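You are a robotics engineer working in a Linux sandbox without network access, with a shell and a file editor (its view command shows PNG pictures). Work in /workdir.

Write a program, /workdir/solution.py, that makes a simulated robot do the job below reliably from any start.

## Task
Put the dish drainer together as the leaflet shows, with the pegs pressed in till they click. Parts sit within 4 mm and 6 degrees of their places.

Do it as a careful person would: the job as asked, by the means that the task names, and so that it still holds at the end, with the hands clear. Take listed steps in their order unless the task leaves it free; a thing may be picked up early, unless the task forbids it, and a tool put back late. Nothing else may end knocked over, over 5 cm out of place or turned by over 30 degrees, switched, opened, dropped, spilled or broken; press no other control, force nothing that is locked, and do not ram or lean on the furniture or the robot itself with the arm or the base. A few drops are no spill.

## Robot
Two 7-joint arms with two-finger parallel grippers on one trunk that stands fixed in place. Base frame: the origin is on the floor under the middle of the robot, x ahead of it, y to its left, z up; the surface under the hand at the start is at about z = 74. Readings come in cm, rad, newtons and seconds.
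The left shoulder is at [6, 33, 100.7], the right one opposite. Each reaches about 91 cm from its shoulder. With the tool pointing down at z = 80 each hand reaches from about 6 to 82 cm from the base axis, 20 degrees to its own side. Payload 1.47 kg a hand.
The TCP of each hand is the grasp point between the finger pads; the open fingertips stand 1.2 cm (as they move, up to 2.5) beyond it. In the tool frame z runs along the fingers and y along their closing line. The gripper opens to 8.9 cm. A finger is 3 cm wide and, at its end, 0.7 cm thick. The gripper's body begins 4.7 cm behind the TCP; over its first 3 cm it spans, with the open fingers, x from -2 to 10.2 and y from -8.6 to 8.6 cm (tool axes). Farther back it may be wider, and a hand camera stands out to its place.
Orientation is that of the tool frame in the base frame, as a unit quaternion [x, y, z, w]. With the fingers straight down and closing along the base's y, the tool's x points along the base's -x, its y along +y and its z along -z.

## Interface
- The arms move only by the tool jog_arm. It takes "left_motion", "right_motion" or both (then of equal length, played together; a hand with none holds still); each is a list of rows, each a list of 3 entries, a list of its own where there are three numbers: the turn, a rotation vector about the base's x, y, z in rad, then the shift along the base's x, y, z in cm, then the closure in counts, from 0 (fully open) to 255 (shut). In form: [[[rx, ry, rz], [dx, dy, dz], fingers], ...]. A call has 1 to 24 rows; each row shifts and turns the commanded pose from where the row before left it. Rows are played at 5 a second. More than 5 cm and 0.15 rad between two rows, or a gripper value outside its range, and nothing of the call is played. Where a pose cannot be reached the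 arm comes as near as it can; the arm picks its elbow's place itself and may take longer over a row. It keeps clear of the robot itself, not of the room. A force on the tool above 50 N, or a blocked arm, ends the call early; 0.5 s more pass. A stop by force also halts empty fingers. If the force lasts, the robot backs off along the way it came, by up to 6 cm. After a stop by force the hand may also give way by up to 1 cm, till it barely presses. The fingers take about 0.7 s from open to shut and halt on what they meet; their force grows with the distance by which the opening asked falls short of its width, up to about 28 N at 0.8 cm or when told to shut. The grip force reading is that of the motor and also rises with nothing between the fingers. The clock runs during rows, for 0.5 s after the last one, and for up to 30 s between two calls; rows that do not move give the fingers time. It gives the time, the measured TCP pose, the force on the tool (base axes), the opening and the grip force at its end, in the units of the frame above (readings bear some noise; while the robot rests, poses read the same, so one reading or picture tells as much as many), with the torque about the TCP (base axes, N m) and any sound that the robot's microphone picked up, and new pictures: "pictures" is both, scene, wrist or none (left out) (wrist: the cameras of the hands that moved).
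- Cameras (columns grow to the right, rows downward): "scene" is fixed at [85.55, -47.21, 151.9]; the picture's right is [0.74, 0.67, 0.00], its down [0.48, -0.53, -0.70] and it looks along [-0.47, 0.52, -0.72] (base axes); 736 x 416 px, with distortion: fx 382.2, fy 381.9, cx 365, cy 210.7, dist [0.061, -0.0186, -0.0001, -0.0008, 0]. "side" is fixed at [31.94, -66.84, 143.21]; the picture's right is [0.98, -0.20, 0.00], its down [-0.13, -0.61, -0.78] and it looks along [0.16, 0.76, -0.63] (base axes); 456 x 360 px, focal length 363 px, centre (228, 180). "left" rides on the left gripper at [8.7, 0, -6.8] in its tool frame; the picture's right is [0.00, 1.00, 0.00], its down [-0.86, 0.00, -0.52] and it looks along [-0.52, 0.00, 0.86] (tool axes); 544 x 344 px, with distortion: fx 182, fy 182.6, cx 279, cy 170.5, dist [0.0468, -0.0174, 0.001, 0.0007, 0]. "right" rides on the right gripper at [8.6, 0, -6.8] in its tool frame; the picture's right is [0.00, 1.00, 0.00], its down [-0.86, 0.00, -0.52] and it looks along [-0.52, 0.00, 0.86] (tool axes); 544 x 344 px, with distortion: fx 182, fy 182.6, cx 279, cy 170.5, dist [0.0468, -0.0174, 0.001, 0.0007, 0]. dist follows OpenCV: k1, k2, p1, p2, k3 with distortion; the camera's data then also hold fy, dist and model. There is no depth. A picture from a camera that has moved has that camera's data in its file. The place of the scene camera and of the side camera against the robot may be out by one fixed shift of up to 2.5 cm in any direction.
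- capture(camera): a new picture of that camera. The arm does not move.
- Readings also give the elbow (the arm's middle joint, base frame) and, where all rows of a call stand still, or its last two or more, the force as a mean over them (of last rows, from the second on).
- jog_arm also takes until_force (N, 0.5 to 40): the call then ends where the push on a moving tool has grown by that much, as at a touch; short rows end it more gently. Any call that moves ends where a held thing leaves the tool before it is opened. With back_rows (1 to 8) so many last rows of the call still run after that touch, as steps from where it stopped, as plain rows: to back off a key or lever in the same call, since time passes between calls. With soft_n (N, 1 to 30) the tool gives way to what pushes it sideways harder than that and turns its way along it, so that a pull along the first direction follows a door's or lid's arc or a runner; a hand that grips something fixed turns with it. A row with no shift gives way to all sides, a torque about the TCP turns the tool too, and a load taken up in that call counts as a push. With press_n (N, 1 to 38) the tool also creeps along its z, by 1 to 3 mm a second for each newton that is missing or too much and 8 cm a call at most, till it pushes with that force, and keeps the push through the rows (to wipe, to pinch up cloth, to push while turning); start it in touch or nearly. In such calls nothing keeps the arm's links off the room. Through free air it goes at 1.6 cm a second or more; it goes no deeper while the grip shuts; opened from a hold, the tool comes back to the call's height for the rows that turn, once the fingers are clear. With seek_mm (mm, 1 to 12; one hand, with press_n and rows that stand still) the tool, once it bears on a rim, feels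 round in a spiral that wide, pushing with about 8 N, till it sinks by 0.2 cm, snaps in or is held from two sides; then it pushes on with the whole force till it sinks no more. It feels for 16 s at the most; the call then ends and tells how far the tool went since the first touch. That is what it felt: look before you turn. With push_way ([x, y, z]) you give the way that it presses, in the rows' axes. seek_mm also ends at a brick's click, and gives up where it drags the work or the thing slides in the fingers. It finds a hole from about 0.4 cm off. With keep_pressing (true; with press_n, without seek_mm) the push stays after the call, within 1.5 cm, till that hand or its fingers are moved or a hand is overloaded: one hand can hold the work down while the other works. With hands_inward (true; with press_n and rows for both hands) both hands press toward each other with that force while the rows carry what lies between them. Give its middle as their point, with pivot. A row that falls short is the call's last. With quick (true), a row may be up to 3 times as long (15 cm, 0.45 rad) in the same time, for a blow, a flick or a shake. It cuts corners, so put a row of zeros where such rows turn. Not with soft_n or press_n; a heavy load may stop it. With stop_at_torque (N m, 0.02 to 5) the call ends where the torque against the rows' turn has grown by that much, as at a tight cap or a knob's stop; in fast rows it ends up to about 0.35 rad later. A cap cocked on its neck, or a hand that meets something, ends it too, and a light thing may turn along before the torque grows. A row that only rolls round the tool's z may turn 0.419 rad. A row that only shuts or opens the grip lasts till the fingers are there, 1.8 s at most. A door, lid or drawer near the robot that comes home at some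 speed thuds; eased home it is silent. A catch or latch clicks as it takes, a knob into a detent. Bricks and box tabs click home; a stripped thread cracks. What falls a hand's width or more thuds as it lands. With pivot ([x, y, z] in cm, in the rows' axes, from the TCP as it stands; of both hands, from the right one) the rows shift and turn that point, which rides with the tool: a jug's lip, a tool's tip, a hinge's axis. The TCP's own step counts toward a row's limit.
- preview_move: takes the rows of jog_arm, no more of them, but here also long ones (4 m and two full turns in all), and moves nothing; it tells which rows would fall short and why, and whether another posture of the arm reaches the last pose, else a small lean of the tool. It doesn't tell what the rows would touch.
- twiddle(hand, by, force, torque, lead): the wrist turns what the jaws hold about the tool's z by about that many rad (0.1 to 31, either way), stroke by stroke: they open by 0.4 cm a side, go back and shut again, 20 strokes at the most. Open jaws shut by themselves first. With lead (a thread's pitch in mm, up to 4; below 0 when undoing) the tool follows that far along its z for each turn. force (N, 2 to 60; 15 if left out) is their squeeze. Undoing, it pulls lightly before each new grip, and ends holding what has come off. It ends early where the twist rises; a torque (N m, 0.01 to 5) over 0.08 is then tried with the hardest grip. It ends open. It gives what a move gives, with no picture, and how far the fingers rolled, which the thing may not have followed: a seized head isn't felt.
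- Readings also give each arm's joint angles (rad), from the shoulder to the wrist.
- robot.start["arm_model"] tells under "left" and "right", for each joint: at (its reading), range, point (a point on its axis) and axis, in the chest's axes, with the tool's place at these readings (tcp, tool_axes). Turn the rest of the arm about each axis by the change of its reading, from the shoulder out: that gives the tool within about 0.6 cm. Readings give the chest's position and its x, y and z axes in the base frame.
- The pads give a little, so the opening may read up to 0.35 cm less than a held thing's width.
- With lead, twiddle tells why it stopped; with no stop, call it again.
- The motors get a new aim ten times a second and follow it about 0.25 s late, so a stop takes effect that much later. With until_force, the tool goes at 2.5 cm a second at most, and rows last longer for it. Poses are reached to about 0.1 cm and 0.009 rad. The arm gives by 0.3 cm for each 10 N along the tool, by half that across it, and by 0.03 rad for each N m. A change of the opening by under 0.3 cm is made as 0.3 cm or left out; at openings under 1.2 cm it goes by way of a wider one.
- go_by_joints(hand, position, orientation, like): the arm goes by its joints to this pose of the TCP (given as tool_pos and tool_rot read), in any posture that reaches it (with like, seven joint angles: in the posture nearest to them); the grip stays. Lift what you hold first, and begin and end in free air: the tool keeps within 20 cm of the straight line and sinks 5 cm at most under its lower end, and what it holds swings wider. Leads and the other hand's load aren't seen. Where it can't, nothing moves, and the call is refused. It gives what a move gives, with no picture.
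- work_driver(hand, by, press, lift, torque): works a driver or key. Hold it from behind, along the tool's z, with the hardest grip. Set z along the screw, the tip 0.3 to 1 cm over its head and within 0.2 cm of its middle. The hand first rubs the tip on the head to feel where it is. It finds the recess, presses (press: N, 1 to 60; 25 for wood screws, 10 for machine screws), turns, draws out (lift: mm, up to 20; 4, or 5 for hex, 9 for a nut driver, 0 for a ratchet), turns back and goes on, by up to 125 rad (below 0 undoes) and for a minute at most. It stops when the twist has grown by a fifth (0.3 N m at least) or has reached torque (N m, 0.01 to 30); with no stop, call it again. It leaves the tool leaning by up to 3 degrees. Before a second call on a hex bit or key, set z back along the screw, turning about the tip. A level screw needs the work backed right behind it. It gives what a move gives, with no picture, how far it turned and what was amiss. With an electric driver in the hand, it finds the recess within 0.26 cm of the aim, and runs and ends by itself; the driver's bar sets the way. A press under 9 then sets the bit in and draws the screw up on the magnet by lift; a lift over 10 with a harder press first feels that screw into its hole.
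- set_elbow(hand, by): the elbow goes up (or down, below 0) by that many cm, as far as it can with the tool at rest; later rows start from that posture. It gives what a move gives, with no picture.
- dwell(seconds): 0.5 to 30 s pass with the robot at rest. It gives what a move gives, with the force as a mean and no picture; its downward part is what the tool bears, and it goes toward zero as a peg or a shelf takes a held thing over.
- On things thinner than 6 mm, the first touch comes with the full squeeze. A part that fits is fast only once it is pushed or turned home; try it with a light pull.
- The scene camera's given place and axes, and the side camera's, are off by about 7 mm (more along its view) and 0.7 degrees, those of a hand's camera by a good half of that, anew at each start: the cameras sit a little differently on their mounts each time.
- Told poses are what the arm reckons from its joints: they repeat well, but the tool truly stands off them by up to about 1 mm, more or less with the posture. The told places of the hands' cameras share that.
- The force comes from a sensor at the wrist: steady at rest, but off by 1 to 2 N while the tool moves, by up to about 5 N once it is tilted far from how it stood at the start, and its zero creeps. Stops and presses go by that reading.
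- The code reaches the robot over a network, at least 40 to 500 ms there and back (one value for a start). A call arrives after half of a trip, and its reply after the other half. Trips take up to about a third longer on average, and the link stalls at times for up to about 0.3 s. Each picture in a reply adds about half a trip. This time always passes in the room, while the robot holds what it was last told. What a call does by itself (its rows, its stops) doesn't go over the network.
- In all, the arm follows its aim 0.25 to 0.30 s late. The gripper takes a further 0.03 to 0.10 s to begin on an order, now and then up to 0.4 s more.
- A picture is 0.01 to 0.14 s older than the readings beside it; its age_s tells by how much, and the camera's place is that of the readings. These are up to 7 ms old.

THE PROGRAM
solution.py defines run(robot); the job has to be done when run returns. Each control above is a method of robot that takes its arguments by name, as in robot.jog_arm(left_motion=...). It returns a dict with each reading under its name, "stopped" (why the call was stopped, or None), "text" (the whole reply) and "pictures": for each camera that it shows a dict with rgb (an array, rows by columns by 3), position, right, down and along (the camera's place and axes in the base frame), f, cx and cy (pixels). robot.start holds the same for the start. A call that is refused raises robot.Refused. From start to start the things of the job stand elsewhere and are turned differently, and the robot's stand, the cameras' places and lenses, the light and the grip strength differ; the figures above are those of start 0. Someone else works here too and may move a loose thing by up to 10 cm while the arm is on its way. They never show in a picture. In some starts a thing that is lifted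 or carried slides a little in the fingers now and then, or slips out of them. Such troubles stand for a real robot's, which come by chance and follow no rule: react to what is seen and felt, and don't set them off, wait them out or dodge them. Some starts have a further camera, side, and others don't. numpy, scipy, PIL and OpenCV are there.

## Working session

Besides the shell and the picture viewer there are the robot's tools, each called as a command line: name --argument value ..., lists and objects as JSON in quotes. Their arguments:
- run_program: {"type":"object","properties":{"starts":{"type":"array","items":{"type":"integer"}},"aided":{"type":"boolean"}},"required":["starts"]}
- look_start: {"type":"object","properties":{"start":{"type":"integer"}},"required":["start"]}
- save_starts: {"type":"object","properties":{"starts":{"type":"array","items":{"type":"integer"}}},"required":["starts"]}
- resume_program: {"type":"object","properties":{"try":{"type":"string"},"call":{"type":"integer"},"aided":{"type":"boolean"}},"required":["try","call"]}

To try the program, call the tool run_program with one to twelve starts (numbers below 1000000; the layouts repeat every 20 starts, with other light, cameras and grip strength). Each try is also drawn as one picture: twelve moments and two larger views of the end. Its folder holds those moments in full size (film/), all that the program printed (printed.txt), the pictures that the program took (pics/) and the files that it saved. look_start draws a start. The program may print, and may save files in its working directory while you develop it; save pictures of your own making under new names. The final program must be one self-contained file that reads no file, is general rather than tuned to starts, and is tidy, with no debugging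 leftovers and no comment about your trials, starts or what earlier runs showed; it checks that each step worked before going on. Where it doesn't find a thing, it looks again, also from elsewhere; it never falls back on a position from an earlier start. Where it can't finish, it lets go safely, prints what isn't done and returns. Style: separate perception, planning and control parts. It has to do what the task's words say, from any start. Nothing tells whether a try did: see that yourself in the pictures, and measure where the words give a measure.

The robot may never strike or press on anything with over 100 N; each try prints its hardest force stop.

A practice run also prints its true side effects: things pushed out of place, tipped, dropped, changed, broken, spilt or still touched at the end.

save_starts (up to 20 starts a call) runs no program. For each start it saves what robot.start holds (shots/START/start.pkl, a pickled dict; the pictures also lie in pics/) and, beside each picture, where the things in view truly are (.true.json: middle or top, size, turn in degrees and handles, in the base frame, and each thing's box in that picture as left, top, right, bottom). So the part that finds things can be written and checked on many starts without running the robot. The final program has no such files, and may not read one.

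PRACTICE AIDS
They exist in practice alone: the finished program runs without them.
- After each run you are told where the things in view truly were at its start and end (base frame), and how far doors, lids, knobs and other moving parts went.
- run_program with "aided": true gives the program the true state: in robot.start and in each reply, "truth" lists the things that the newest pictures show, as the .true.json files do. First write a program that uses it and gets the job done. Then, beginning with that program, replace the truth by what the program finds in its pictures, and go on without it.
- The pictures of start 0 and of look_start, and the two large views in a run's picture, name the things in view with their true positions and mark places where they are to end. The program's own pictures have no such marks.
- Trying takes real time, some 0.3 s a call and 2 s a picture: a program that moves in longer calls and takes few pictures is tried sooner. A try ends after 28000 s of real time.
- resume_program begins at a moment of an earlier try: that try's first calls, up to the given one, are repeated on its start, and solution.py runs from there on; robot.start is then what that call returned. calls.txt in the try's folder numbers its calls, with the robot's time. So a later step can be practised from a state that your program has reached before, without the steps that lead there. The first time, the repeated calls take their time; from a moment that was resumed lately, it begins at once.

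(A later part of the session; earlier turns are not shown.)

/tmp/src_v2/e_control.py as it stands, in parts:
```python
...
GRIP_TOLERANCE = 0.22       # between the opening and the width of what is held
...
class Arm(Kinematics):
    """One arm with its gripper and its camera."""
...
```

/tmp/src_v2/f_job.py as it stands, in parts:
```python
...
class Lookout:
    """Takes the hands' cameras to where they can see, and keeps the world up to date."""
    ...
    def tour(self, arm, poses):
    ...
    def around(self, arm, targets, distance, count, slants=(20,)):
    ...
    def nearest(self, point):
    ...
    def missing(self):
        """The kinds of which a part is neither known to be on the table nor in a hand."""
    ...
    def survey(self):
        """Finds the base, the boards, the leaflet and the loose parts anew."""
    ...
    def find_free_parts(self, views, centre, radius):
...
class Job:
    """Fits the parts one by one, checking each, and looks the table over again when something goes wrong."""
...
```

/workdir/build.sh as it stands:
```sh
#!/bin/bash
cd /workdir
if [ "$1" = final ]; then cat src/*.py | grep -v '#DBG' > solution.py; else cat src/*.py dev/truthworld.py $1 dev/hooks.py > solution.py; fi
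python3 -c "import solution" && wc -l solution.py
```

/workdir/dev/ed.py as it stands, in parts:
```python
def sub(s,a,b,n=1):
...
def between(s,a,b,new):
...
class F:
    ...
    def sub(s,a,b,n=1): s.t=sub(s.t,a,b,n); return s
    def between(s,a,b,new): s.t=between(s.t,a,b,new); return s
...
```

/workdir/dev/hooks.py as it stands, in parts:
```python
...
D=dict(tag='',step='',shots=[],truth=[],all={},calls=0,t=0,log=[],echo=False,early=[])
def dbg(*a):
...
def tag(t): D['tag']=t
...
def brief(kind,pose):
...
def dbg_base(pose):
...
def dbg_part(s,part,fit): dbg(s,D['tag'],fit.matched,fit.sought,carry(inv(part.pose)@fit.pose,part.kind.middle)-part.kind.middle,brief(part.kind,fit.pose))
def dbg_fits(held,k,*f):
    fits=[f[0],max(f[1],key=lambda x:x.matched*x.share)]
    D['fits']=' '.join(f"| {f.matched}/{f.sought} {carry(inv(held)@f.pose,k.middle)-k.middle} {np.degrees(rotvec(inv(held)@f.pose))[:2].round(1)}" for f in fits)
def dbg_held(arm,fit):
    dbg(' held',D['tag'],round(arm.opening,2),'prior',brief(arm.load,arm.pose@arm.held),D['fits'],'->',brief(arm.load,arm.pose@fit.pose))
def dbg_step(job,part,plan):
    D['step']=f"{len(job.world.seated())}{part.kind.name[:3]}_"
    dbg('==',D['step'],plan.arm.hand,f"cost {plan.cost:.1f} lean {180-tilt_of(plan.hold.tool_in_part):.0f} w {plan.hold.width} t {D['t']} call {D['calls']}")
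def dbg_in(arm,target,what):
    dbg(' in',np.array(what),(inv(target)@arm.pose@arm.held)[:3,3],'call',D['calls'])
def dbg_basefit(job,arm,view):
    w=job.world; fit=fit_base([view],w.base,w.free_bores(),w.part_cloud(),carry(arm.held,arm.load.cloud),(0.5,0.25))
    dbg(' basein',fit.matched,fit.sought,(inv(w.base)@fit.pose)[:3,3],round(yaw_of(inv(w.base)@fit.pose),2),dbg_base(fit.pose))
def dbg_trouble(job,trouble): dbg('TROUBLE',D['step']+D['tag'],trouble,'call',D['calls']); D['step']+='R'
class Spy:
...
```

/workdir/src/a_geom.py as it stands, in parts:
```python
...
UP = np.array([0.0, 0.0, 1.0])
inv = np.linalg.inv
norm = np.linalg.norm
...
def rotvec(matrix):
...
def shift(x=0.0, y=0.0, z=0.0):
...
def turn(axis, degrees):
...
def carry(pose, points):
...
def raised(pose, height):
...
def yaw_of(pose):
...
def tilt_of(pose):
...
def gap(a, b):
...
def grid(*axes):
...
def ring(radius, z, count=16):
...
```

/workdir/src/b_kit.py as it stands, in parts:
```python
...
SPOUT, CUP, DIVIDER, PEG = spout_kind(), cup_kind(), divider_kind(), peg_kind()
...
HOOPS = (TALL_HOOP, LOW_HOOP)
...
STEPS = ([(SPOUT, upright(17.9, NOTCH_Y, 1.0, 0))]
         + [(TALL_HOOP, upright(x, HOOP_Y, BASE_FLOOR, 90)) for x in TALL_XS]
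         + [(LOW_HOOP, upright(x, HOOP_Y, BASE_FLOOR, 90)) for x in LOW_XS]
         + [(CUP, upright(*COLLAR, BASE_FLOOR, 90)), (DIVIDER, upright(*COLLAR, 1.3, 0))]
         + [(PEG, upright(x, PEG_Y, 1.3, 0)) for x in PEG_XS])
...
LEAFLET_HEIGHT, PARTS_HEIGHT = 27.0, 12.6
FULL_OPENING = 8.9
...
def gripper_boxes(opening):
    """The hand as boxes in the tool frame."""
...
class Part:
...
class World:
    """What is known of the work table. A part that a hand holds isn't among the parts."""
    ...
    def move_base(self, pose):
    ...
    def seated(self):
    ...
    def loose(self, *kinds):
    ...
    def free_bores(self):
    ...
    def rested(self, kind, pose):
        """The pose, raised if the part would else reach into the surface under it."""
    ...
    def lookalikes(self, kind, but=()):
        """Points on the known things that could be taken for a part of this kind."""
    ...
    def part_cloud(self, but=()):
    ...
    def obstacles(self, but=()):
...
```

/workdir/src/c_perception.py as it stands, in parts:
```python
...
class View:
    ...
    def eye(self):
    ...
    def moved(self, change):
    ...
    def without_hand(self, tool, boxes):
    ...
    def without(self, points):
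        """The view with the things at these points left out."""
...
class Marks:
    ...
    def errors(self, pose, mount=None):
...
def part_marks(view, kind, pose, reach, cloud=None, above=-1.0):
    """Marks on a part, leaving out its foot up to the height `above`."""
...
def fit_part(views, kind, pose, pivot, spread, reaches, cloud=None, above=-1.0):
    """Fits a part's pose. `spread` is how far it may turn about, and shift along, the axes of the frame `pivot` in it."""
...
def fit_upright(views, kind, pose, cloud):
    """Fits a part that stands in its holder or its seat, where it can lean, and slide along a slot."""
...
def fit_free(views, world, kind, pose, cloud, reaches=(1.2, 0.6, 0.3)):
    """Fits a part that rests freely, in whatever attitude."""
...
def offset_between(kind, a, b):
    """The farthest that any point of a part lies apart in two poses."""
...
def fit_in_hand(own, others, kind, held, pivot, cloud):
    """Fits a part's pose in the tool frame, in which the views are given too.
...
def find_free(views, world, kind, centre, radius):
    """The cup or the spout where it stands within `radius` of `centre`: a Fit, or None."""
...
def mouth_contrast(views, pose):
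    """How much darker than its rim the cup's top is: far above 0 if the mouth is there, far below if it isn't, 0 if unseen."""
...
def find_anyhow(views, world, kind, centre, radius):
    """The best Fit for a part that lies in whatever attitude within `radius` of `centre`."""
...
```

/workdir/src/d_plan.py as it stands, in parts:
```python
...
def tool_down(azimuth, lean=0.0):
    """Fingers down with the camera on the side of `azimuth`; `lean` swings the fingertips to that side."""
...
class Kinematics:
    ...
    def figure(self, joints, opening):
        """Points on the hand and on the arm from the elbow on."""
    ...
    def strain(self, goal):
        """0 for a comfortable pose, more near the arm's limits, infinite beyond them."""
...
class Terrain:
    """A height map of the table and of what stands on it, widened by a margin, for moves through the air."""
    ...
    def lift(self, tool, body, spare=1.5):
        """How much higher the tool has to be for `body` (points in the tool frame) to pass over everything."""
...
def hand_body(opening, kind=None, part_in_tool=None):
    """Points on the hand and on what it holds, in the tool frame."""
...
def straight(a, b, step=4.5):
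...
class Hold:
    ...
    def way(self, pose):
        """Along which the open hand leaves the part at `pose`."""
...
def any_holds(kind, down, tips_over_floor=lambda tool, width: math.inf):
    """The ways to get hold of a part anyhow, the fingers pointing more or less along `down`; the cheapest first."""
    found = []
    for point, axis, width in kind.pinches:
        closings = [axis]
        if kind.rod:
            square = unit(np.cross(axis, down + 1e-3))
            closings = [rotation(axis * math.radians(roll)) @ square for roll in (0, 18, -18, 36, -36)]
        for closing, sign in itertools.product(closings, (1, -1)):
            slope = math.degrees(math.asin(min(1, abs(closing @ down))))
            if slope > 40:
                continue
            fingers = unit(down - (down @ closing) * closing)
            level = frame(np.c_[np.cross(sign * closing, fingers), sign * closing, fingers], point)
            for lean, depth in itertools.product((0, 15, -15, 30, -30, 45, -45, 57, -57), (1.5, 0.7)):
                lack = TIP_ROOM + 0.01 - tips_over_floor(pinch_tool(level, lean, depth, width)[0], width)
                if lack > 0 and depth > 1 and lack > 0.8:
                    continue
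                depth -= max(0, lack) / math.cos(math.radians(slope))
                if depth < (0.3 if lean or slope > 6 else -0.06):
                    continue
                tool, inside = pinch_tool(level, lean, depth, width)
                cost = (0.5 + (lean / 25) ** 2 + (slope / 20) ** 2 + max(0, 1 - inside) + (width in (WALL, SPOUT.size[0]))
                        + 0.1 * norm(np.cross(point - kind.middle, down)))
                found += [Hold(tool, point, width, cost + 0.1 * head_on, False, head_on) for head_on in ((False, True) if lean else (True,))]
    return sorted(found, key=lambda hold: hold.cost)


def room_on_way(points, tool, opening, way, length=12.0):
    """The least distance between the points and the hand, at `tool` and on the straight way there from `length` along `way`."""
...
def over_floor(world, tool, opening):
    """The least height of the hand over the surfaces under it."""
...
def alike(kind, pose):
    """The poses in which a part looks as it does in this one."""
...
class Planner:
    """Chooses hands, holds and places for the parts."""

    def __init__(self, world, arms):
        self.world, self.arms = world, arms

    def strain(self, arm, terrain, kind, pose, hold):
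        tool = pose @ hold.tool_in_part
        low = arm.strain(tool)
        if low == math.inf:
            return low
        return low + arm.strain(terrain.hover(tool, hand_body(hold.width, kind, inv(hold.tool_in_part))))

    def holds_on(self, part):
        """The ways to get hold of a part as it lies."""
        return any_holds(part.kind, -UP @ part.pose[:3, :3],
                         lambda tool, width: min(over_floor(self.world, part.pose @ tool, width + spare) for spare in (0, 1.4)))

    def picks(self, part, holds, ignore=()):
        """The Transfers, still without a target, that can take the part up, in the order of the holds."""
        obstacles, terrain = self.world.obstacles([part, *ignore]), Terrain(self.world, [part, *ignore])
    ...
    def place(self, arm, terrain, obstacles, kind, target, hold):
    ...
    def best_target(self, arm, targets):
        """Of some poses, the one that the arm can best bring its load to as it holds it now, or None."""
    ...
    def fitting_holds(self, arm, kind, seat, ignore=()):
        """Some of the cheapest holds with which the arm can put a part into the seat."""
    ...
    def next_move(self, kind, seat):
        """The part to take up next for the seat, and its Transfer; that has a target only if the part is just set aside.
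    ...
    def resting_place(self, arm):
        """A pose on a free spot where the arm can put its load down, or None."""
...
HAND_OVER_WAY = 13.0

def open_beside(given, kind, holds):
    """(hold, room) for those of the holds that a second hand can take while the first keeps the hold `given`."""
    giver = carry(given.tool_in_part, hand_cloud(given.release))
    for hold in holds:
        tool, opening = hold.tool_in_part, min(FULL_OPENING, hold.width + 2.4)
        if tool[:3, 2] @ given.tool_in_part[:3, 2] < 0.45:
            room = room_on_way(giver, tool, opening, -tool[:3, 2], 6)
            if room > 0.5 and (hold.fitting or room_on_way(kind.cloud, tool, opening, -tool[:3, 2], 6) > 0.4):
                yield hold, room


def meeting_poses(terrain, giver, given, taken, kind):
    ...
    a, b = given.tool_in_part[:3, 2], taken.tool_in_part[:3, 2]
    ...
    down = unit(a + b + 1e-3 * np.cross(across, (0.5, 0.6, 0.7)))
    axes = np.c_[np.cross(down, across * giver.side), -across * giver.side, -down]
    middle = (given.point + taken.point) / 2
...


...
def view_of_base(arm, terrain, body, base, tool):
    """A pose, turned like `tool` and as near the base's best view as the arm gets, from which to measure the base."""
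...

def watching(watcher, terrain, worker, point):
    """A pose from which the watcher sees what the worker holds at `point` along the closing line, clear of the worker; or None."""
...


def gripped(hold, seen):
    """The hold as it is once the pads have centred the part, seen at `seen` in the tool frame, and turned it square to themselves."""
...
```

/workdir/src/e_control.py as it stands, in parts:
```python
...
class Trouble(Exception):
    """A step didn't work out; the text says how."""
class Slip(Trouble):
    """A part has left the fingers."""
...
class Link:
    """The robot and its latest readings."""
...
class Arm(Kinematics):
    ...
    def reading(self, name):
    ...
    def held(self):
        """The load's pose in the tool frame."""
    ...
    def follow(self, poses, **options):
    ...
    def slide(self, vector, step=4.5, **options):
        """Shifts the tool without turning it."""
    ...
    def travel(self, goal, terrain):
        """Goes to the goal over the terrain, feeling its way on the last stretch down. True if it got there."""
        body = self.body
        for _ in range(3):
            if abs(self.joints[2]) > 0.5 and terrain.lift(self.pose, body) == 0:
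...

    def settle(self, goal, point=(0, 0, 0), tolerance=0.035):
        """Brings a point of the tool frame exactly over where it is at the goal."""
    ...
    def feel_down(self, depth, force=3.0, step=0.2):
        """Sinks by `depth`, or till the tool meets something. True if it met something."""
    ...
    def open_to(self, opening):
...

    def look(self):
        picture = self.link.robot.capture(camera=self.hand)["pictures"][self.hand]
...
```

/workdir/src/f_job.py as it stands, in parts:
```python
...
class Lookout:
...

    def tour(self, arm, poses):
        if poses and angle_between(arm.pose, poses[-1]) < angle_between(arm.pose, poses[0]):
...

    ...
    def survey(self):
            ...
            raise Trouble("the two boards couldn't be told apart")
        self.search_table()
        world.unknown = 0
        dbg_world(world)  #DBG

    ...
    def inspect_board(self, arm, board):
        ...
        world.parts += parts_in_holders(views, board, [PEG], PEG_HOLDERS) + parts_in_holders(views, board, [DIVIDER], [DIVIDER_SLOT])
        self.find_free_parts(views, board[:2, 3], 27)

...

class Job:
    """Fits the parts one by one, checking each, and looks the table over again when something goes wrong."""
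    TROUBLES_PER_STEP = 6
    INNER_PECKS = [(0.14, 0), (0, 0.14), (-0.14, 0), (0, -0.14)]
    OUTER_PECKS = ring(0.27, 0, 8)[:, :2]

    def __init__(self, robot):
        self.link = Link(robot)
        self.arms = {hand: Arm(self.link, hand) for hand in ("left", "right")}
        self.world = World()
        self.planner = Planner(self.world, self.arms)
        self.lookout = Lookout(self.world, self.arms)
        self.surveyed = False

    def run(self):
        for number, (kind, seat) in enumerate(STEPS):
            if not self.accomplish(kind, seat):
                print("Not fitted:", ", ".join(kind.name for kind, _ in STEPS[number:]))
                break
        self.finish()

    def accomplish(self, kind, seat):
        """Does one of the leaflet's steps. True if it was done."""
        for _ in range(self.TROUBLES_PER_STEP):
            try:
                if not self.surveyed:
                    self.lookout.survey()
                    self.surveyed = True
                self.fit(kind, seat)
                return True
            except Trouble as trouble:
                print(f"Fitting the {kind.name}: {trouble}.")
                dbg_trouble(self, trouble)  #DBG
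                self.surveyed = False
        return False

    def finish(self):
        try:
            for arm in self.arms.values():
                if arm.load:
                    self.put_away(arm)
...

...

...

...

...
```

```bash
cd /workdir; PYTHONPATH=dev python3 - <<'E'
from ed import *
with F('d_') as f:
    f.sub("np.cross(down, across * giver.side)","np.cross(across * giver.side, down)")
    f.sub("if lack > 0 and depth > 1 and lack > 0.8:","if depth > 1 and lack > 0.8:")
with F('f_') as f:
    f.between("    def __init__(self, world, arms):","    def tour(",'''    def __init__(self, world, arms):
        self.world, self.arms = world, arms

    def other(self, arm):
        return next(other for other in self.arms.values() if other is not arm)

    def park(self, arm):
        if not arm.parked:
            arm.travel(shift(24, 52 * arm.side, self.world.table + 34) @ tool_down(45 * arm.side), Terrain(self.world))
            arm.parked = True

    def go(self, arm, goal):
        """Moves one arm, after the other has made room."""
        self.park(self.other(arm))
        return arm.travel(goal, Terrain(self.world))

''')
    f.sub('''        self.search_table()
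        world.unknown = 0
''','''        world.unknown = 0
''')
    f.between("        self.find_free_parts(views, board","class Job",'''        for kind in (CUP, SPOUT):
            fit = find_free(views, world, kind, board[:2, 3], 27) if kind in self.missing() else None
            if fit and (kind is SPOUT or mouth_contrast(views, fit.pose) > 0):
                world.parts.append(Part(kind, fit.pose))

    def search_near(self, spot, distance=27):
        """Looks about a place on the table for the parts that are missing, however they lie."""
        world = self.world
        spot = np.r_[np.clip(spot[:2], (32, -66), (72, 66)), world.table + 2]
        world.unknown = PARTS_HEIGHT
        tag('search')  #DBG
        views = self.around(self.nearest(spot), [spot], distance, 6, (15, 35))
        for kind in sorted(self.missing(), key=lambda kind: -np.prod(kind.size)):
            while kind in self.missing() and len(views) > 2:
                fit = find_anyhow(views, world, kind, spot, 22)
                if fit.share < 0.5:
                    break
                centre = carry(fit.pose, kind.middle)
                tag('close')  #DBG
                close = self.around(self.nearest(centre), [centre], 20, 6, (45, 20))
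                fit = find_anyhow(close + views * (len(close) < 4), world, kind, centre, 10)
                if fit.share < (0.62 if kind.shade == "green" else 0.72) or fit.matched < 60:
                    break
                world.parts.append(Part(kind, world.rested(kind, fit.pose)))
        world.unknown = 0

    def search_table(self, kind, start):
        """Looks over the table, piece by piece from `start` on, till no part of the kind is missing."""
        for spot in sorted(grid((38, 60), range(-60, 61, 24)), key=lambda spot: norm(spot - start[:2])):
            if kind in self.missing():
                self.search_near(spot, 30 if abs(spot[1]) < 50 else 38)

    def measure_part(self, part, views):
        """Updates a loose part's pose from close views."""
        world, kind = self.world, part.kind
        if part.in_holder:
            fit = fit_upright(views, kind, part.pose, world.part_cloud([part]))
        else:
            views = [view.without(world.lookalikes(kind, [part])) for view in views]
            fit = fit_free(views, world, kind, part.pose, world.obstacles([part]), (0.6, 0.3) if part.astray else (1.2, 0.6, 0.3))
        dbg_part(' part', part, fit)  #DBG
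        latest = part_marks(views[-1], part.kind, fit.pose, 0.25, world.obstacles([part]), -1 if part.astray else part.kind.size[2] - 3)  #DBG
        dbg('   latest', (abs(latest.errors(fit.pose)) < 1.2).sum(), latest.sought)  #DBG
        if fit.share < 0.45 or fit.matched < 12:
            raise Trouble(f"the {kind.name} isn't where it was")
        part.pose = world.rested(kind, fit.pose) if part.astray else fit.pose

    def fit_base(self, arm, views, reaches=(1.0, 0.5, 0.25)):
        """The base's Fit in some views, in which the arm's load may be in the way."""
        world, load = self.world, arm.load and carry(arm.held, arm.load.cloud)
        return fit_base(views, world.base, world.free_bores(), world.part_cloud(), load, reaches)

    def measure_base(self, arm, views, reaches=(1.0, 0.5, 0.25)):
        world, fit = self.world, self.fit_base(arm, views, reaches)
        dbg(' base', D['tag'], fit.matched, fit.sought, (inv(world.base) @ fit.pose)[:3, 3], round(yaw_of(inv(world.base) @ fit.pose), 2), fit.doubt[2:], dbg_base(fit.pose))  #DBG
        if fit.share < 0.45 or fit.matched < 15:
            raise Trouble("the base isn't where it was")
        world.move_base(fit.pose)

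    def post_watcher(self, arm):
        """Brings the other hand's camera to where it sees the arm's load from the side, if there is such a place."""
        watcher, terrain = self.other(arm), Terrain(self.world)
        pose = watching(watcher, terrain, arm, carry(arm.pose @ arm.held, arm.load.middle))
        dbg(' watcher', None if pose is None else (pose[:3, 3], round(180 - tilt_of(pose))))  #DBG
        if pose is not None:
            watcher.travel(pose, terrain)

    def side_views(self, arm):
        """What the other hand's camera, if it is watching, sees of the arm's work; shifted to agree with it on the base."""
        watcher = self.other(arm)
        if watcher.parked:
            return []
        view = watcher.look().without_hand(arm.pose, gripper_boxes(arm.opening))
        view.tool = arm.pose
        fit = self.fit_base(arm, [view], (0.5, 0.25))
        dbg('  side base', fit.matched, fit.sought, (inv(self.world.base) @ fit.pose)[:3, 3])  #DBG
        return [view.moved(self.world.base @ inv(fit.pose)) if fit.share > 0.5 and fit.matched > 30 else view]

    def measure_load(self, arm, own, others=()):
        """Updates how the part sits in the hand. True if it has slid."""
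        world, kind, into_tool = self.world, arm.load, inv(arm.pose)
        others = [view.without(world.lookalikes(kind)).moved(into_tool) for view in others]
        fit = fit_in_hand(own.moved(into_tool), others, kind, arm.held, arm.hold.pivot(kind), carry(into_tool, world.obstacles()))
        dbg_held(arm, fit)  #DBG
        slid = offset_between(kind, fit.pose, arm.held) > 0.3
        arm.hold = replace(arm.hold, tool_in_part=inv(fit.pose))
        return slid

    def measure_offered(self, giver, views):
        """The pose of the giver's load as the other hand's camera sees it."""
        kind, pose = giver.load, giver.pose @ giver.held
        views = [view.without_hand(giver.pose, gripper_boxes(giver.opening)) for view in views]
        pivot = giver.hold.pivot(kind)
        fits = [fit_part(views, kind, pose, pivot, (0.02, 0.02, 0.02, 0.2, 0.2, 0.2), (0.5, 0.3, 0.2))]
        if fits[0].share < 0.75:
            changes = [np.eye(4), turn("y", 15), turn("y", -15)] + [turn("x", roll) for roll in range(-80, 81, 10) if kind in HOOPS]
            fits += [fit_part(views, kind, pose @ pivot @ change @ inv(pivot), pivot, (0.15, 0.15, 0.03, 0.7, 0.2, 0.7), (1.3, 0.8, 0.5, 0.3, 0.2))
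                     for change in changes]
        fit = max(fits, key=lambda fit: fit.matched * fit.share)
        dbg(' offered', len(views), fit.matched, fit.sought, len(fits), offset_between(kind, fit.pose, pose), brief(kind, fit.pose))  #DBG
        if fit.share < 0.45 or fit.matched < 20:
            raise Trouble(f"the {kind.name} can't be made out in the {giver.hand} hand")
        giver.hold = replace(giver.hold, tool_in_part=inv(fit.pose) @ giver.pose)
        return fit.pose

    def stands(self, part, views):
        """True if the views show a fitted part in its seat."""
        kind, world = part.kind, self.world
        views = [view.without(world.lookalikes(kind, [part])) for view in views] if kind in HOOPS else views
        above = {PEG: 1.7, DIVIDER: 8.3, SPOUT: -1}.get(kind, 2.0)
        lean = 0.03 if kind in (*HOOPS, SPOUT) else 0.01
        fit = fit_part(views, kind, part.pose, shift(z=1), (lean, lean, 0.01, 0.1, 0.1, 0.15), (0.6, 0.3, 0.2), world.obstacles([part]), above)
        dbg_part(' stands ' + kind.name, part, fit)  #DBG
        return fit.share > 0.55 and fit.matched > 15 and norm(carry(fit.pose, kind.middle) - part.centre) < 0.5

    def confirm(self, arm, part):
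        """Checks that a part that was let go stands where it should."""
        tag('out')  #DBG
        if not self.stands(part, [arm.look(), *self.side_views(arm)]):
            tag('again')  #DBG
            if not self.stands(part, self.around(arm, [part.centre], 20, 4, (20, 40))):
                self.world.parts.remove(part)
                raise Slip(part.kind, part.centre)

    def inspect_drainer(self):
        """Looks the drainer over. Parts that aren't in their seats no longer count as fitted."""
        world = self.world
        arm = self.nearest(world.base[:3, 3])
        tag('end')  #DBG
        views = self.around(arm, carry(world.base, [(7, 0, 5), (-5, 0, 5)]), 26, 6, (20, 40))
        self.measure_base(arm, views)
        for part in world.seated():
            if not self.stands(part, views) and not self.stands(part, self.around(self.nearest(part.centre), [part.centre], 20, 4, (20, 40))):
                dbg('UNSEATED', part.kind.name)  #DBG
                world.parts.remove(part)


''')
    f.between("class Job",None,'''class Job:
    """Fits the parts one by one, checking each, and looks again when something goes wrong."""
    TROUBLES_IN_A_ROW, SLIPS_IN_A_ROW = 6, 12
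    INNER_PECKS = [(0.14, 0), (0, 0.14), (-0.14, 0), (0, -0.14)]
    OUTER_PECKS = ring(0.27, 0, 8)[:, :2]

    def __init__(self, robot):
        self.link = Link(robot)
        self.arms = {hand: Arm(self.link, hand) for hand in ("left", "right")}
        self.world = World()
        self.planner = Planner(self.world, self.arms)
        self.lookout = Lookout(self.world, self.arms)
        self.surveyed = False
        self.lost_at = None         # where a part that is still to be looked for was last known to be

    def open_steps(self):
        return [(kind, seat) for kind, seat in STEPS
                if not any(part.kind is kind and gap(part.seat, seat) < 0.1 for part in self.world.seated())]

    def run(self):
        troubles, fewest, inspections = [], len(STEPS), 3
        while inspections:
            try:
                self.catch_up()
                if self.open_steps():
                    self.fit(*self.open_steps()[0])
                else:
                    inspections -= 1
                    self.lookout.inspect_drainer()
                    inspections *= bool(self.open_steps())
                if len(self.open_steps()) < fewest:
                    troubles, fewest = [], len(self.open_steps())
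            except Trouble as trouble:
                print(f"Looking again, as {trouble}.")
                dbg_trouble(self, trouble)  #DBG
                troubles.append(isinstance(trouble, Slip))
                if troubles.count(True) >= self.SLIPS_IN_A_ROW or troubles.count(False) >= self.TROUBLES_IN_A_ROW:
                    break
                if isinstance(trouble, Slip):
                    self.lost_at = trouble.place
                else:
                    self.surveyed = False
        self.finish()

    def catch_up(self):
        """Brings what is known of the table up to date."""
        if not self.surveyed:
            self.lookout.survey()
            self.surveyed = True
        if self.lost_at is not None:
            self.lookout.search_near(self.lost_at)
        if self.open_steps():
            self.lookout.search_table(self.open_steps()[0][0], self.world.base[:3, 3] if self.lost_at is None else self.lost_at)
        self.lost_at = None

    def finish(self):
        """Frees and clears the hands, and tells what is left undone."""
        for action, arm in itertools.product((self.put_away, self.lookout.park), self.arms.values()):
            try:
                action(arm)
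            except Trouble as trouble:
                print(f"While clearing the hands, {trouble}.")
        undone = [kind.name for kind, _ in self.open_steps()]
        print("Not fitted: " + ", ".join(undone) if undone else "All parts are fitted.")

    def fit(self, kind, seat):
        """Does one of the leaflet's steps."""
        world, planner = self.world, self.planner
        for _ in range(10):
            arm = next((arm for arm in self.arms.values() if arm.load), None)
            if arm is None:
                self.fetch(kind, seat)
            elif arm.load is not kind:
                self.put_away(arm)
            else:
                target = planner.best_target(arm, alike(kind, world.base @ seat)) if arm.hold.fitting else None
                if target is None:
                    self.hand_over(arm, seat)
                elif self.insert(arm, inv(world.base) @ target):
                    return
                else:
                    arm.hold = replace(arm.hold, fitting=False)
        raise Trouble(f"the {kind.name} doesn't go into its place")

    def fetch(self, kind, seat):
        """Takes up a part for the seat, or clears something out of its way."""
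        if not self.world.loose(kind):
            raise Trouble(f"the {kind.name} wasn't found")
        move = self.planner.next_move(kind, seat)
        if move is None:
            raise Trouble(f"the {kind.name} can't be brought to its place")
        part, plan = move
        self.take(part, plan)
        if plan.target is not None:
            self.put_down(plan.arm, plan.target)

    def take(self, part, plan):
        """Picks the part up."""
        arm, hold, kind, lookout = plan.arm, plan.hold, part.kind, self.lookout
        dbg_step(self, part, plan)  #DBG
        views = []
        if kind in (CUP, SPOUT, DIVIDER) or part.astray:
            tag('see')  #DBG
            views = lookout.around(arm, [part.centre], 17, 3, (30,))
            lookout.measure_part(part, views)

        def before(distance):
            return shift(*(distance * hold.way(part.pose))) @ part.pose @ hold.tool_in_part

        terrain, body = Terrain(self.world), hand_body(plan.opening)
        clear = next((distance for distance in range(4, 20) if terrain.lift(before(distance), body) == 0), 20)
        arm.open_to(plan.opening)
        if not lookout.go(arm, before(clear)):
            raise Trouble(f"the hand didn't get to the {kind.name}")
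        tag('pre')  #DBG
        views.append(arm.look())
        lookout.measure_part(part, views)
        arm.settle(before(clear), tolerance=0.15)
        on_floor = over_floor(self.world, before(0), hold.width) < 0.3 and not hold.fitting
        try:
            if arm.slide(before(0.5 * on_floor)[:3, 3] - arm.pose[:3, 3], 0.6, until_force=4):
                raise Trouble(f"the hand met something on its way to the {kind.name}")
            tag('at')  #DBG
            views.append(arm.look())
            lookout.measure_part(part, views)
            arm.settle(before(0.5 * on_floor), tolerance=0.06)
            if on_floor:
                arm.feel_down(1.3, step=0.1)
                dbg(' floor', over_floor(self.world, arm.pose, arm.opening), arm.reading('contact_force'))  #DBG
            seen = inv(arm.pose) @ part.pose
            arm.grip(kind, gripped(hold, seen), plan.opening)
        except Trouble:
            arm.slide(clear * hold.way(part.pose), 1.5)
            raise
        way_out = self.planner.way_out(part, hold) if part.astray else np.zeros(3)
        self.world.parts.remove(part)
        tag('lift')  #DBG
        if way_out.any():
            dbg(' way out', way_out)  #DBG
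            arm.slide(way_out, 0.5, until_force=8)
        arm.slide(3.5 * UP, 0.7)
        lookout.measure_load(arm, arm.look())

    def hand_over(self, giver, seat):
        """Passes the load to the other hand, which takes it with a better hold."""
        kind, planner, lookout = giver.load, self.planner, self.lookout
        fitting = {arm: planner.fitting_holds(arm, kind, seat) for arm in self.arms.values()}
        for _ in range(3):
            plan = planner.hand_over(giver, giver.hold, kind, fitting)
            if plan is None:
                return self.put_away(giver)
            dbg_hand(giver, plan)  #DBG
            taker, terrain = plan.arm, Terrain(self.world)
            tag('give')  #DBG
            lookout.go(giver, plan.target @ giver.hold.tool_in_part)
            taker.open_to(plan.opening)
            expected, views = giver.pose @ giver.held, []
            for pose in taking_views(taker, giver, expected, plan.hold):
                taker.travel(pose, terrain)
                views.append(taker.look())
            pose = lookout.measure_offered(giver, views)
            if offset_between(kind, pose, expected) < 2 and next(open_beside(giver.hold, kind, [plan.hold], 0.25), None):
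                break
        else:
            raise Trouble(f"the {kind.name} doesn't keep still in the hand")
        try:
            for distance in (4, 0):
                if taker.follow(straight(taker.pose, pose @ plan.hold.tool_in_part @ shift(z=-distance), 0.8), until_force=4):
                    raise Trouble("the hands met")
                tag('take')  #DBG
                views.append(taker.look())
                pose = lookout.measure_offered(giver, views)
            taker.settle(pose @ plan.hold.tool_in_part, tolerance=0.06)
            taker.grip(kind, gripped(plan.hold, inv(taker.pose) @ pose), plan.opening)
        except Trouble:
            taker.back_off(HAND_OVER_WAY)
            raise
        giver.open_to(giver.hold.release)
        giver.back_off(HAND_OVER_WAY)
        tag('taken')  #DBG
        lookout.measure_load(taker, taker.look(), [giver.look().without_hand(taker.pose, gripper_boxes(taker.opening))])

    def let_go(self, arm, part):
        """Leaves the load where it is, as `part`."""
        hold = arm.hold
        arm.open_to(hold.release)
        self.world.parts.append(part)
        arm.slide(5 * hold.way(part.pose), 1.0)

    def put_down(self, arm, target):
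        """Sets the load down on a free spot."""
        self.lookout.go(arm, raised(target @ arm.hold.tool_in_part, 1.5))
        arm.feel_down(3.5)
        part = Part(arm.load, target)
        self.let_go(arm, part)
        if part.astray:
            self.world.parts.remove(part)
            self.lookout.search_near(part.centre)

    def put_away(self, arm):
        """Frees the hand."""
        if arm.load:
            target = self.planner.resting_place(arm)
            if target is None:
                raise Trouble(f"there is no place to put the {arm.load.name} down")
            self.put_down(arm, target)

    @staticmethod
    def height(arm, target):
        return (arm.pose @ arm.held)[2, 3] - target[2, 3]

    def is_in(self, arm, target):
        """True if the load is down at the target; a peg stops short of that till it is pressed."""
        return self.height(arm, target) < (0.8 if arm.load is PEG else 0.25)

    def peck(self, arm, target, offset, seek):
        """Lets the load down from a little beside the target. True if it went in; else it is lifted again."""
        entry = arm.load.entry
        arm.settle(shift(*offset) @ raised(target, entry + 0.5) @ arm.hold.tool_in_part, arm.held[:3, 3])
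        met = arm.feel_down(min(entry + 1.0, 2.9))
        dbg_in(arm, target, offset)  #DBG
        if met and seek and not self.is_in(arm, target):
            arm.seek()
            dbg_in(arm, target, 'seek'); dbg('   ', self.link.readings['text'][:260])  #DBG
        if entry > 3 and self.height(arm, target) < entry - 1.0:
            arm.feel_down(self.height(arm, target) + 0.5, step=0.4)
            dbg_in(arm, target, 'on')  #DBG
        if not self.is_in(arm, target) and self.height(arm, target) < entry - 0.15:
            arm.feel_down(self.height(arm, target) + 0.3, force=8, step=0.15)
            dbg_in(arm, target, 'push')  #DBG
        tag('in')  #DBG
        self.lookout.measure_load(arm, arm.look(), self.lookout.side_views(arm))
        if self.is_in(arm, target) and gap(arm.pose @ arm.held, target) < 1.0:
            return True
        arm.slide((entry + 0.5 - self.height(arm, target)) * UP, 0.5)
        return False

    def press(self, arm, target):
        """Presses a peg till it clicks."""
        for force in (16, 22, 28):
            arm.feel_down(self.height(arm, target) + 1.0, force=force, step=0.1)
            dbg_in(arm, target, force)  #DBG
            if self.link.readings.get("heard") or self.height(arm, target) < 0.1:
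                return
        raise Trouble("the peg didn't click")

    def insert(self, arm, seat):
        """Puts the load into its seat. False if it doesn't go in."""
        world, kind = self.world, arm.load
        seek = kind in (SPOUT, CUP)
        rounds = [[((0, 0), seek)] + [(offset, False) for offset in self.INNER_PECKS],
                  [((0, 0), True)] + [(offset, False) for offset in self.OUTER_PECKS]]
        for pecks in rounds:
            self.aim(arm, seat)
            for offset, seek in pecks:
                if self.peck(arm, world.base @ seat, offset, seek):
                    self.fasten(arm, seat)
                    return True
        dbg('STUCK')  #DBG
        return False

    def aim(self, arm, seat):
        """Measures the base and the load, and brings the load close over its seat, with the other hand watching."""
        world, lookout = self.world, self.lookout
        tag('hover')  #DBG
        views = lookout.tour(arm, [view_of_base(arm, Terrain(world), arm.body, world.base, world.base @ seat @ arm.hold.tool_in_part)])
        lookout.measure_base(arm, views)
        lookout.measure_load(arm, views[0])
        lookout.go(arm, raised(world.base @ seat @ arm.hold.tool_in_part, arm.load.entry + 1.5))
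        tag('near')  #DBG
        lookout.post_watcher(arm)
        views.append(arm.look())
        lookout.measure_base(arm, views)
        lookout.measure_load(arm, views[1], lookout.side_views(arm))

    def fasten(self, arm, seat):
        """Presses the load home where that is needed, lets go, and checks that it stays."""
        world, kind = self.world, arm.load
        if kind is PEG:
            self.press(arm, world.base @ seat)
        part = Part(kind, world.base @ seat, seat)
        self.let_go(arm, part)
        self.lookout.confirm(arm, part)


def run(robot):
    Job(robot).run()
''')
with F('d_') as f:
    f.sub("def open_beside(given, kind, holds):","def open_beside(given, kind, holds, least=0.5):").sub("if room > 0.5 and (hold.fitting","if room > least and (hold.fitting")
    f.sub("def watching(",'''def taking_views(taker, giver, pose, hold):
    """Poses from which the taker looks at the part at `pose` in the giver's hand; the last is where it sets out to take it."""
    busy = np.r_[giver.figure(giver.joints, giver.opening), carry(pose, giver.load.cloud)]
    tool = pose @ hold.tool_in_part
    swung = [tool @ turn(axis, angle) @ shift(z=-HAND_OVER_WAY) for axis, angle in (("x", 28), ("y", 20), ("x", -28), ("y", -20))]
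    usable = [view for view in swung if taker.strain(view) < 2 and room_on_way(busy, view, FULL_OPENING, UP, 0) >= 2]
    return usable[:3] + [tool @ shift(z=-HAND_OVER_WAY)]


def watching(''')
with F('e_') as f:
    f.sub('''        body = self.body
        for _ in range(3):''','''        body, self.parked = self.body, False
        for _ in range(3):''')
    f.sub('''    def look(self):''','''    def grip(self, kind, hold, opening):
        """Shuts the fingers on a part; if they don't meet it as they should, they go back to `opening`."""
        self.open_to(0)
        dbg(' grip', self.opening, self.reading('gripper_force'), self.reading('contact_force'))  #DBG
        if abs(self.opening - hold.width) > GRIP_TOLERANCE:
            self.open_to(opening)
            raise Trouble(f"the fingers missed the {kind.name}")
        self.load, self.hold = kind, hold

    def back_off(self, distance):
        self.slide(-distance * self.pose[:3, 2], 1.5)

    def look(self):''')
with F('hooks') as f:
    f.between("def dbg_fits","def dbg_held",'''def dbg_fits(held,k,*fits):
    D['fits']=' '.join(f"| {f.matched}/{f.sought} {carry(inv(held)@f.pose,k.middle)-k.middle} {np.degrees(rotvec(inv(held)@f.pose))[:2].round(1)}" for f in fits)
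def dbg_hand(giver,plan):
    dbg('== hand over to',plan.arm.hand,f"cost {plan.cost:.1f} fitting {plan.hold.fitting} w {plan.hold.width} at {plan.hold.point} leans {180-tilt_of(plan.target@giver.hold.tool_in_part):.0f} {180-tilt_of(plan.target@plan.hold.tool_in_part):.0f} call {D['calls']}")
''')
    f.sub("D['fits'],'->',brief(arm.load,arm.pose@fit.pose))","D.pop('fits',f'{fit.matched}/{fit.sought}'),'->',brief(arm.load,arm.pose@fit.pose))")
    f.sub("lean {180-tilt_of(plan.hold.tool_in_part):.0f} w {plan.hold.width} t","lean {180-tilt_of(part.pose@plan.hold.tool_in_part):.0f} w {plan.hold.width} at {plan.hold.point} fitting {plan.hold.fitting} aside {plan.target is not None} t")
    f.between("def dbg_basefit","def dbg_trouble","")
E
./build.sh; cat dev/gen.py
```

```text
2438 solution.py
import glob,json,pickle,time,sys
exec(''.join(open('/workdir/'+f).read() for f in ['src/a_geom.py','src/b_kit.py','src/d_plan.py','dev/truthworld.py']))
np.set_printoptions(precision=1,suppress=True,linewidth=200)
st=pickle.load(open('/workdir/shots/1/start.pkl','rb'))
def rect(p,h): return ((float(p[0,3]),float(p[1,3])),(2.*h[0],2.*h[1]),yaw_of(p))
def hit(a,b): return cv2.rotatedRectangleIntersection(a,b)[0]!=0
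def layout(seed,far=False):
    r=np.random.default_rng(seed); U=r.uniform
    x,y=U(56,62) if far else U(40,62),U(-11,12)
    while True:
        w=World(unknown=0); w.base=upright(x+U(-3,2),y+U(-2,2),74,U(-180,180))
        w.hoop_board=upright(x+U(-2,4),y+U(31,39),74,U(-12,12)); w.cup_board=upright(x+U(-2,3),y-U(31,39),74,U(-7,7))
        w.leaflet=upright(x+U(18,22),y+U(-7,2),74,U(-7,7))
        b=rect(w.base,(16.5,11))
        if not any(hit(b,q) for q in (rect(w.hoop_board,BOARD_HALF),rect(w.cup_board,BOARD_HALF),rect(w.leaflet@shift(10),(10,21)))): break
    for k,s in zip(r.permutation([0,0,0,0,1,1]),HOOP_SLOTS): w.parts.append(Part(HOOPS[k],w.hoop_board@s,in_holder=True))
    w.parts+=[Part(PEG,w.cup_board@s,in_holder=True) for s in PEG_HOLDERS]+[Part(DIVIDER,w.cup_board@DIVIDER_SLOT,in_holder=True)]
    for k in (CUP,SPOUT):
        while True:
            p=w.cup_board@upright(U(-16,17),U(-13,15),0,U(-180,180)); p[2,3]=w.floor(carry(p,k.cloud)).max()
            if room_for(k,p,w.obstacles())>0.6 and not hit(rect(p,np.array(k.size)/2),b) and p[2,3]<75 : break
        w.parts.append(Part(k,p))
    return w
def real(s):
    w=world_from([t for f in glob.glob(f'/workdir/shots/{s}/pics/*.true.json') for t in json.load(open(f))['things']]); w.unknown=0
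    if w.cup_board is None: w.cup_board=[p for p in w.parts if p.kind is DIVIDER][0].pose@inv(DIVIDER_SLOT@turn('z',180))
    if s==1: w.leaflet=upright(79,0,74,0); w.hoop_board=upright(64.4,34.6,74,0)
    return w
def simulate(w):
    P=Planner(w,{h:Kinematics(st,h) for h in('left','right')}); out=[]; t0=time.time()
    for kind,seat in STEPS:
        if not w.loose(kind): out.append('--'); continue
        for k in range(4):
            part,g,direct=P.next_move(kind,seat) or (w.loose(kind)[0],None,True)
            if direct: break
            out.append(f'[aside {part.kind.name} {'l' if g.arm.shoulder[1]>0 else 'r'} w{g.hold.width} l{180-tilt_of(g.hold.tool_in_part):.0f}]'); part.pose=g.target
        if g is None or not direct: out.append(kind.name+':NONE')
        elif g.cost>1.9: out.append(f"{kind.name[:3]}:{'l' if g.arm.shoulder[1]>0 else 'r'}{180-tilt_of(g.hold.tool_in_part):.0f}/w{g.hold.width}/{g.cost:.1f}")
        part.seat=seat; w.move_base(w.base)
    return ' '.join(out)+f' {time.time()-t0:.0f}s'
if __name__=='__main__':
    for a in sys.argv[1:]:
        w=real(int(a[1:])) if a[0]=='r' else layout(int(a[1:]),a[0]=='f')
        print(a,w.base[:2,3],round(yaw_of(w.base)),simulate(w),flush=True)
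```

```bash
cd /workdir; ls; ls src dev runs; wc -l src/* solution.py; cat build.sh
```

```text
build.sh
dev
pics
runs
shots
solution.py
src
start0
tr.py
dev:
ba0.py
callno.py
ed.py
exp1.py
exp2.py
fall.py
gen.py
hooks.py
lib0.py
mech.py
mont.py
off.py
probe.py
rect.py
sh.py
t1.py
t2.py
t3.py
t4.py
t5.py
t6.py
t7.py
t8.py
t9.py
truthworld.py
w1.py
w2.py
w3.py
why.py

runs:
002_start0
003_start0
004_start0
005_start0
006_start0
007_start0
008_start2
008_start3
008_start5
008_start7
009_start1
010_start1
010_start2
010_start4
010_start5
010_start8
010_start9
011_start5
011_start8
012_start0
012_start1
012_start3
012_start6

src:
a_geom.py
b_kit.py
c_perception.py
d_plan.py
e_control.py
f_job.py
   112 src/a_geom.py
   271 src/b_kit.py
   663 src/c_perception.py
   608 src/d_plan.py
   156 src/e_control.py
   546 src/f_job.py
  2438 solution.py
  4794 total
#!/bin/bash
cd /workdir
if [ "$1" = final ]; then cat src/*.py | grep -v '#DBG' > solution.py; else cat src/*.py dev/truthworld.py $1 dev/hooks.py > solution.py; fi
python3 -c "import solution" && wc -l solution.py
```

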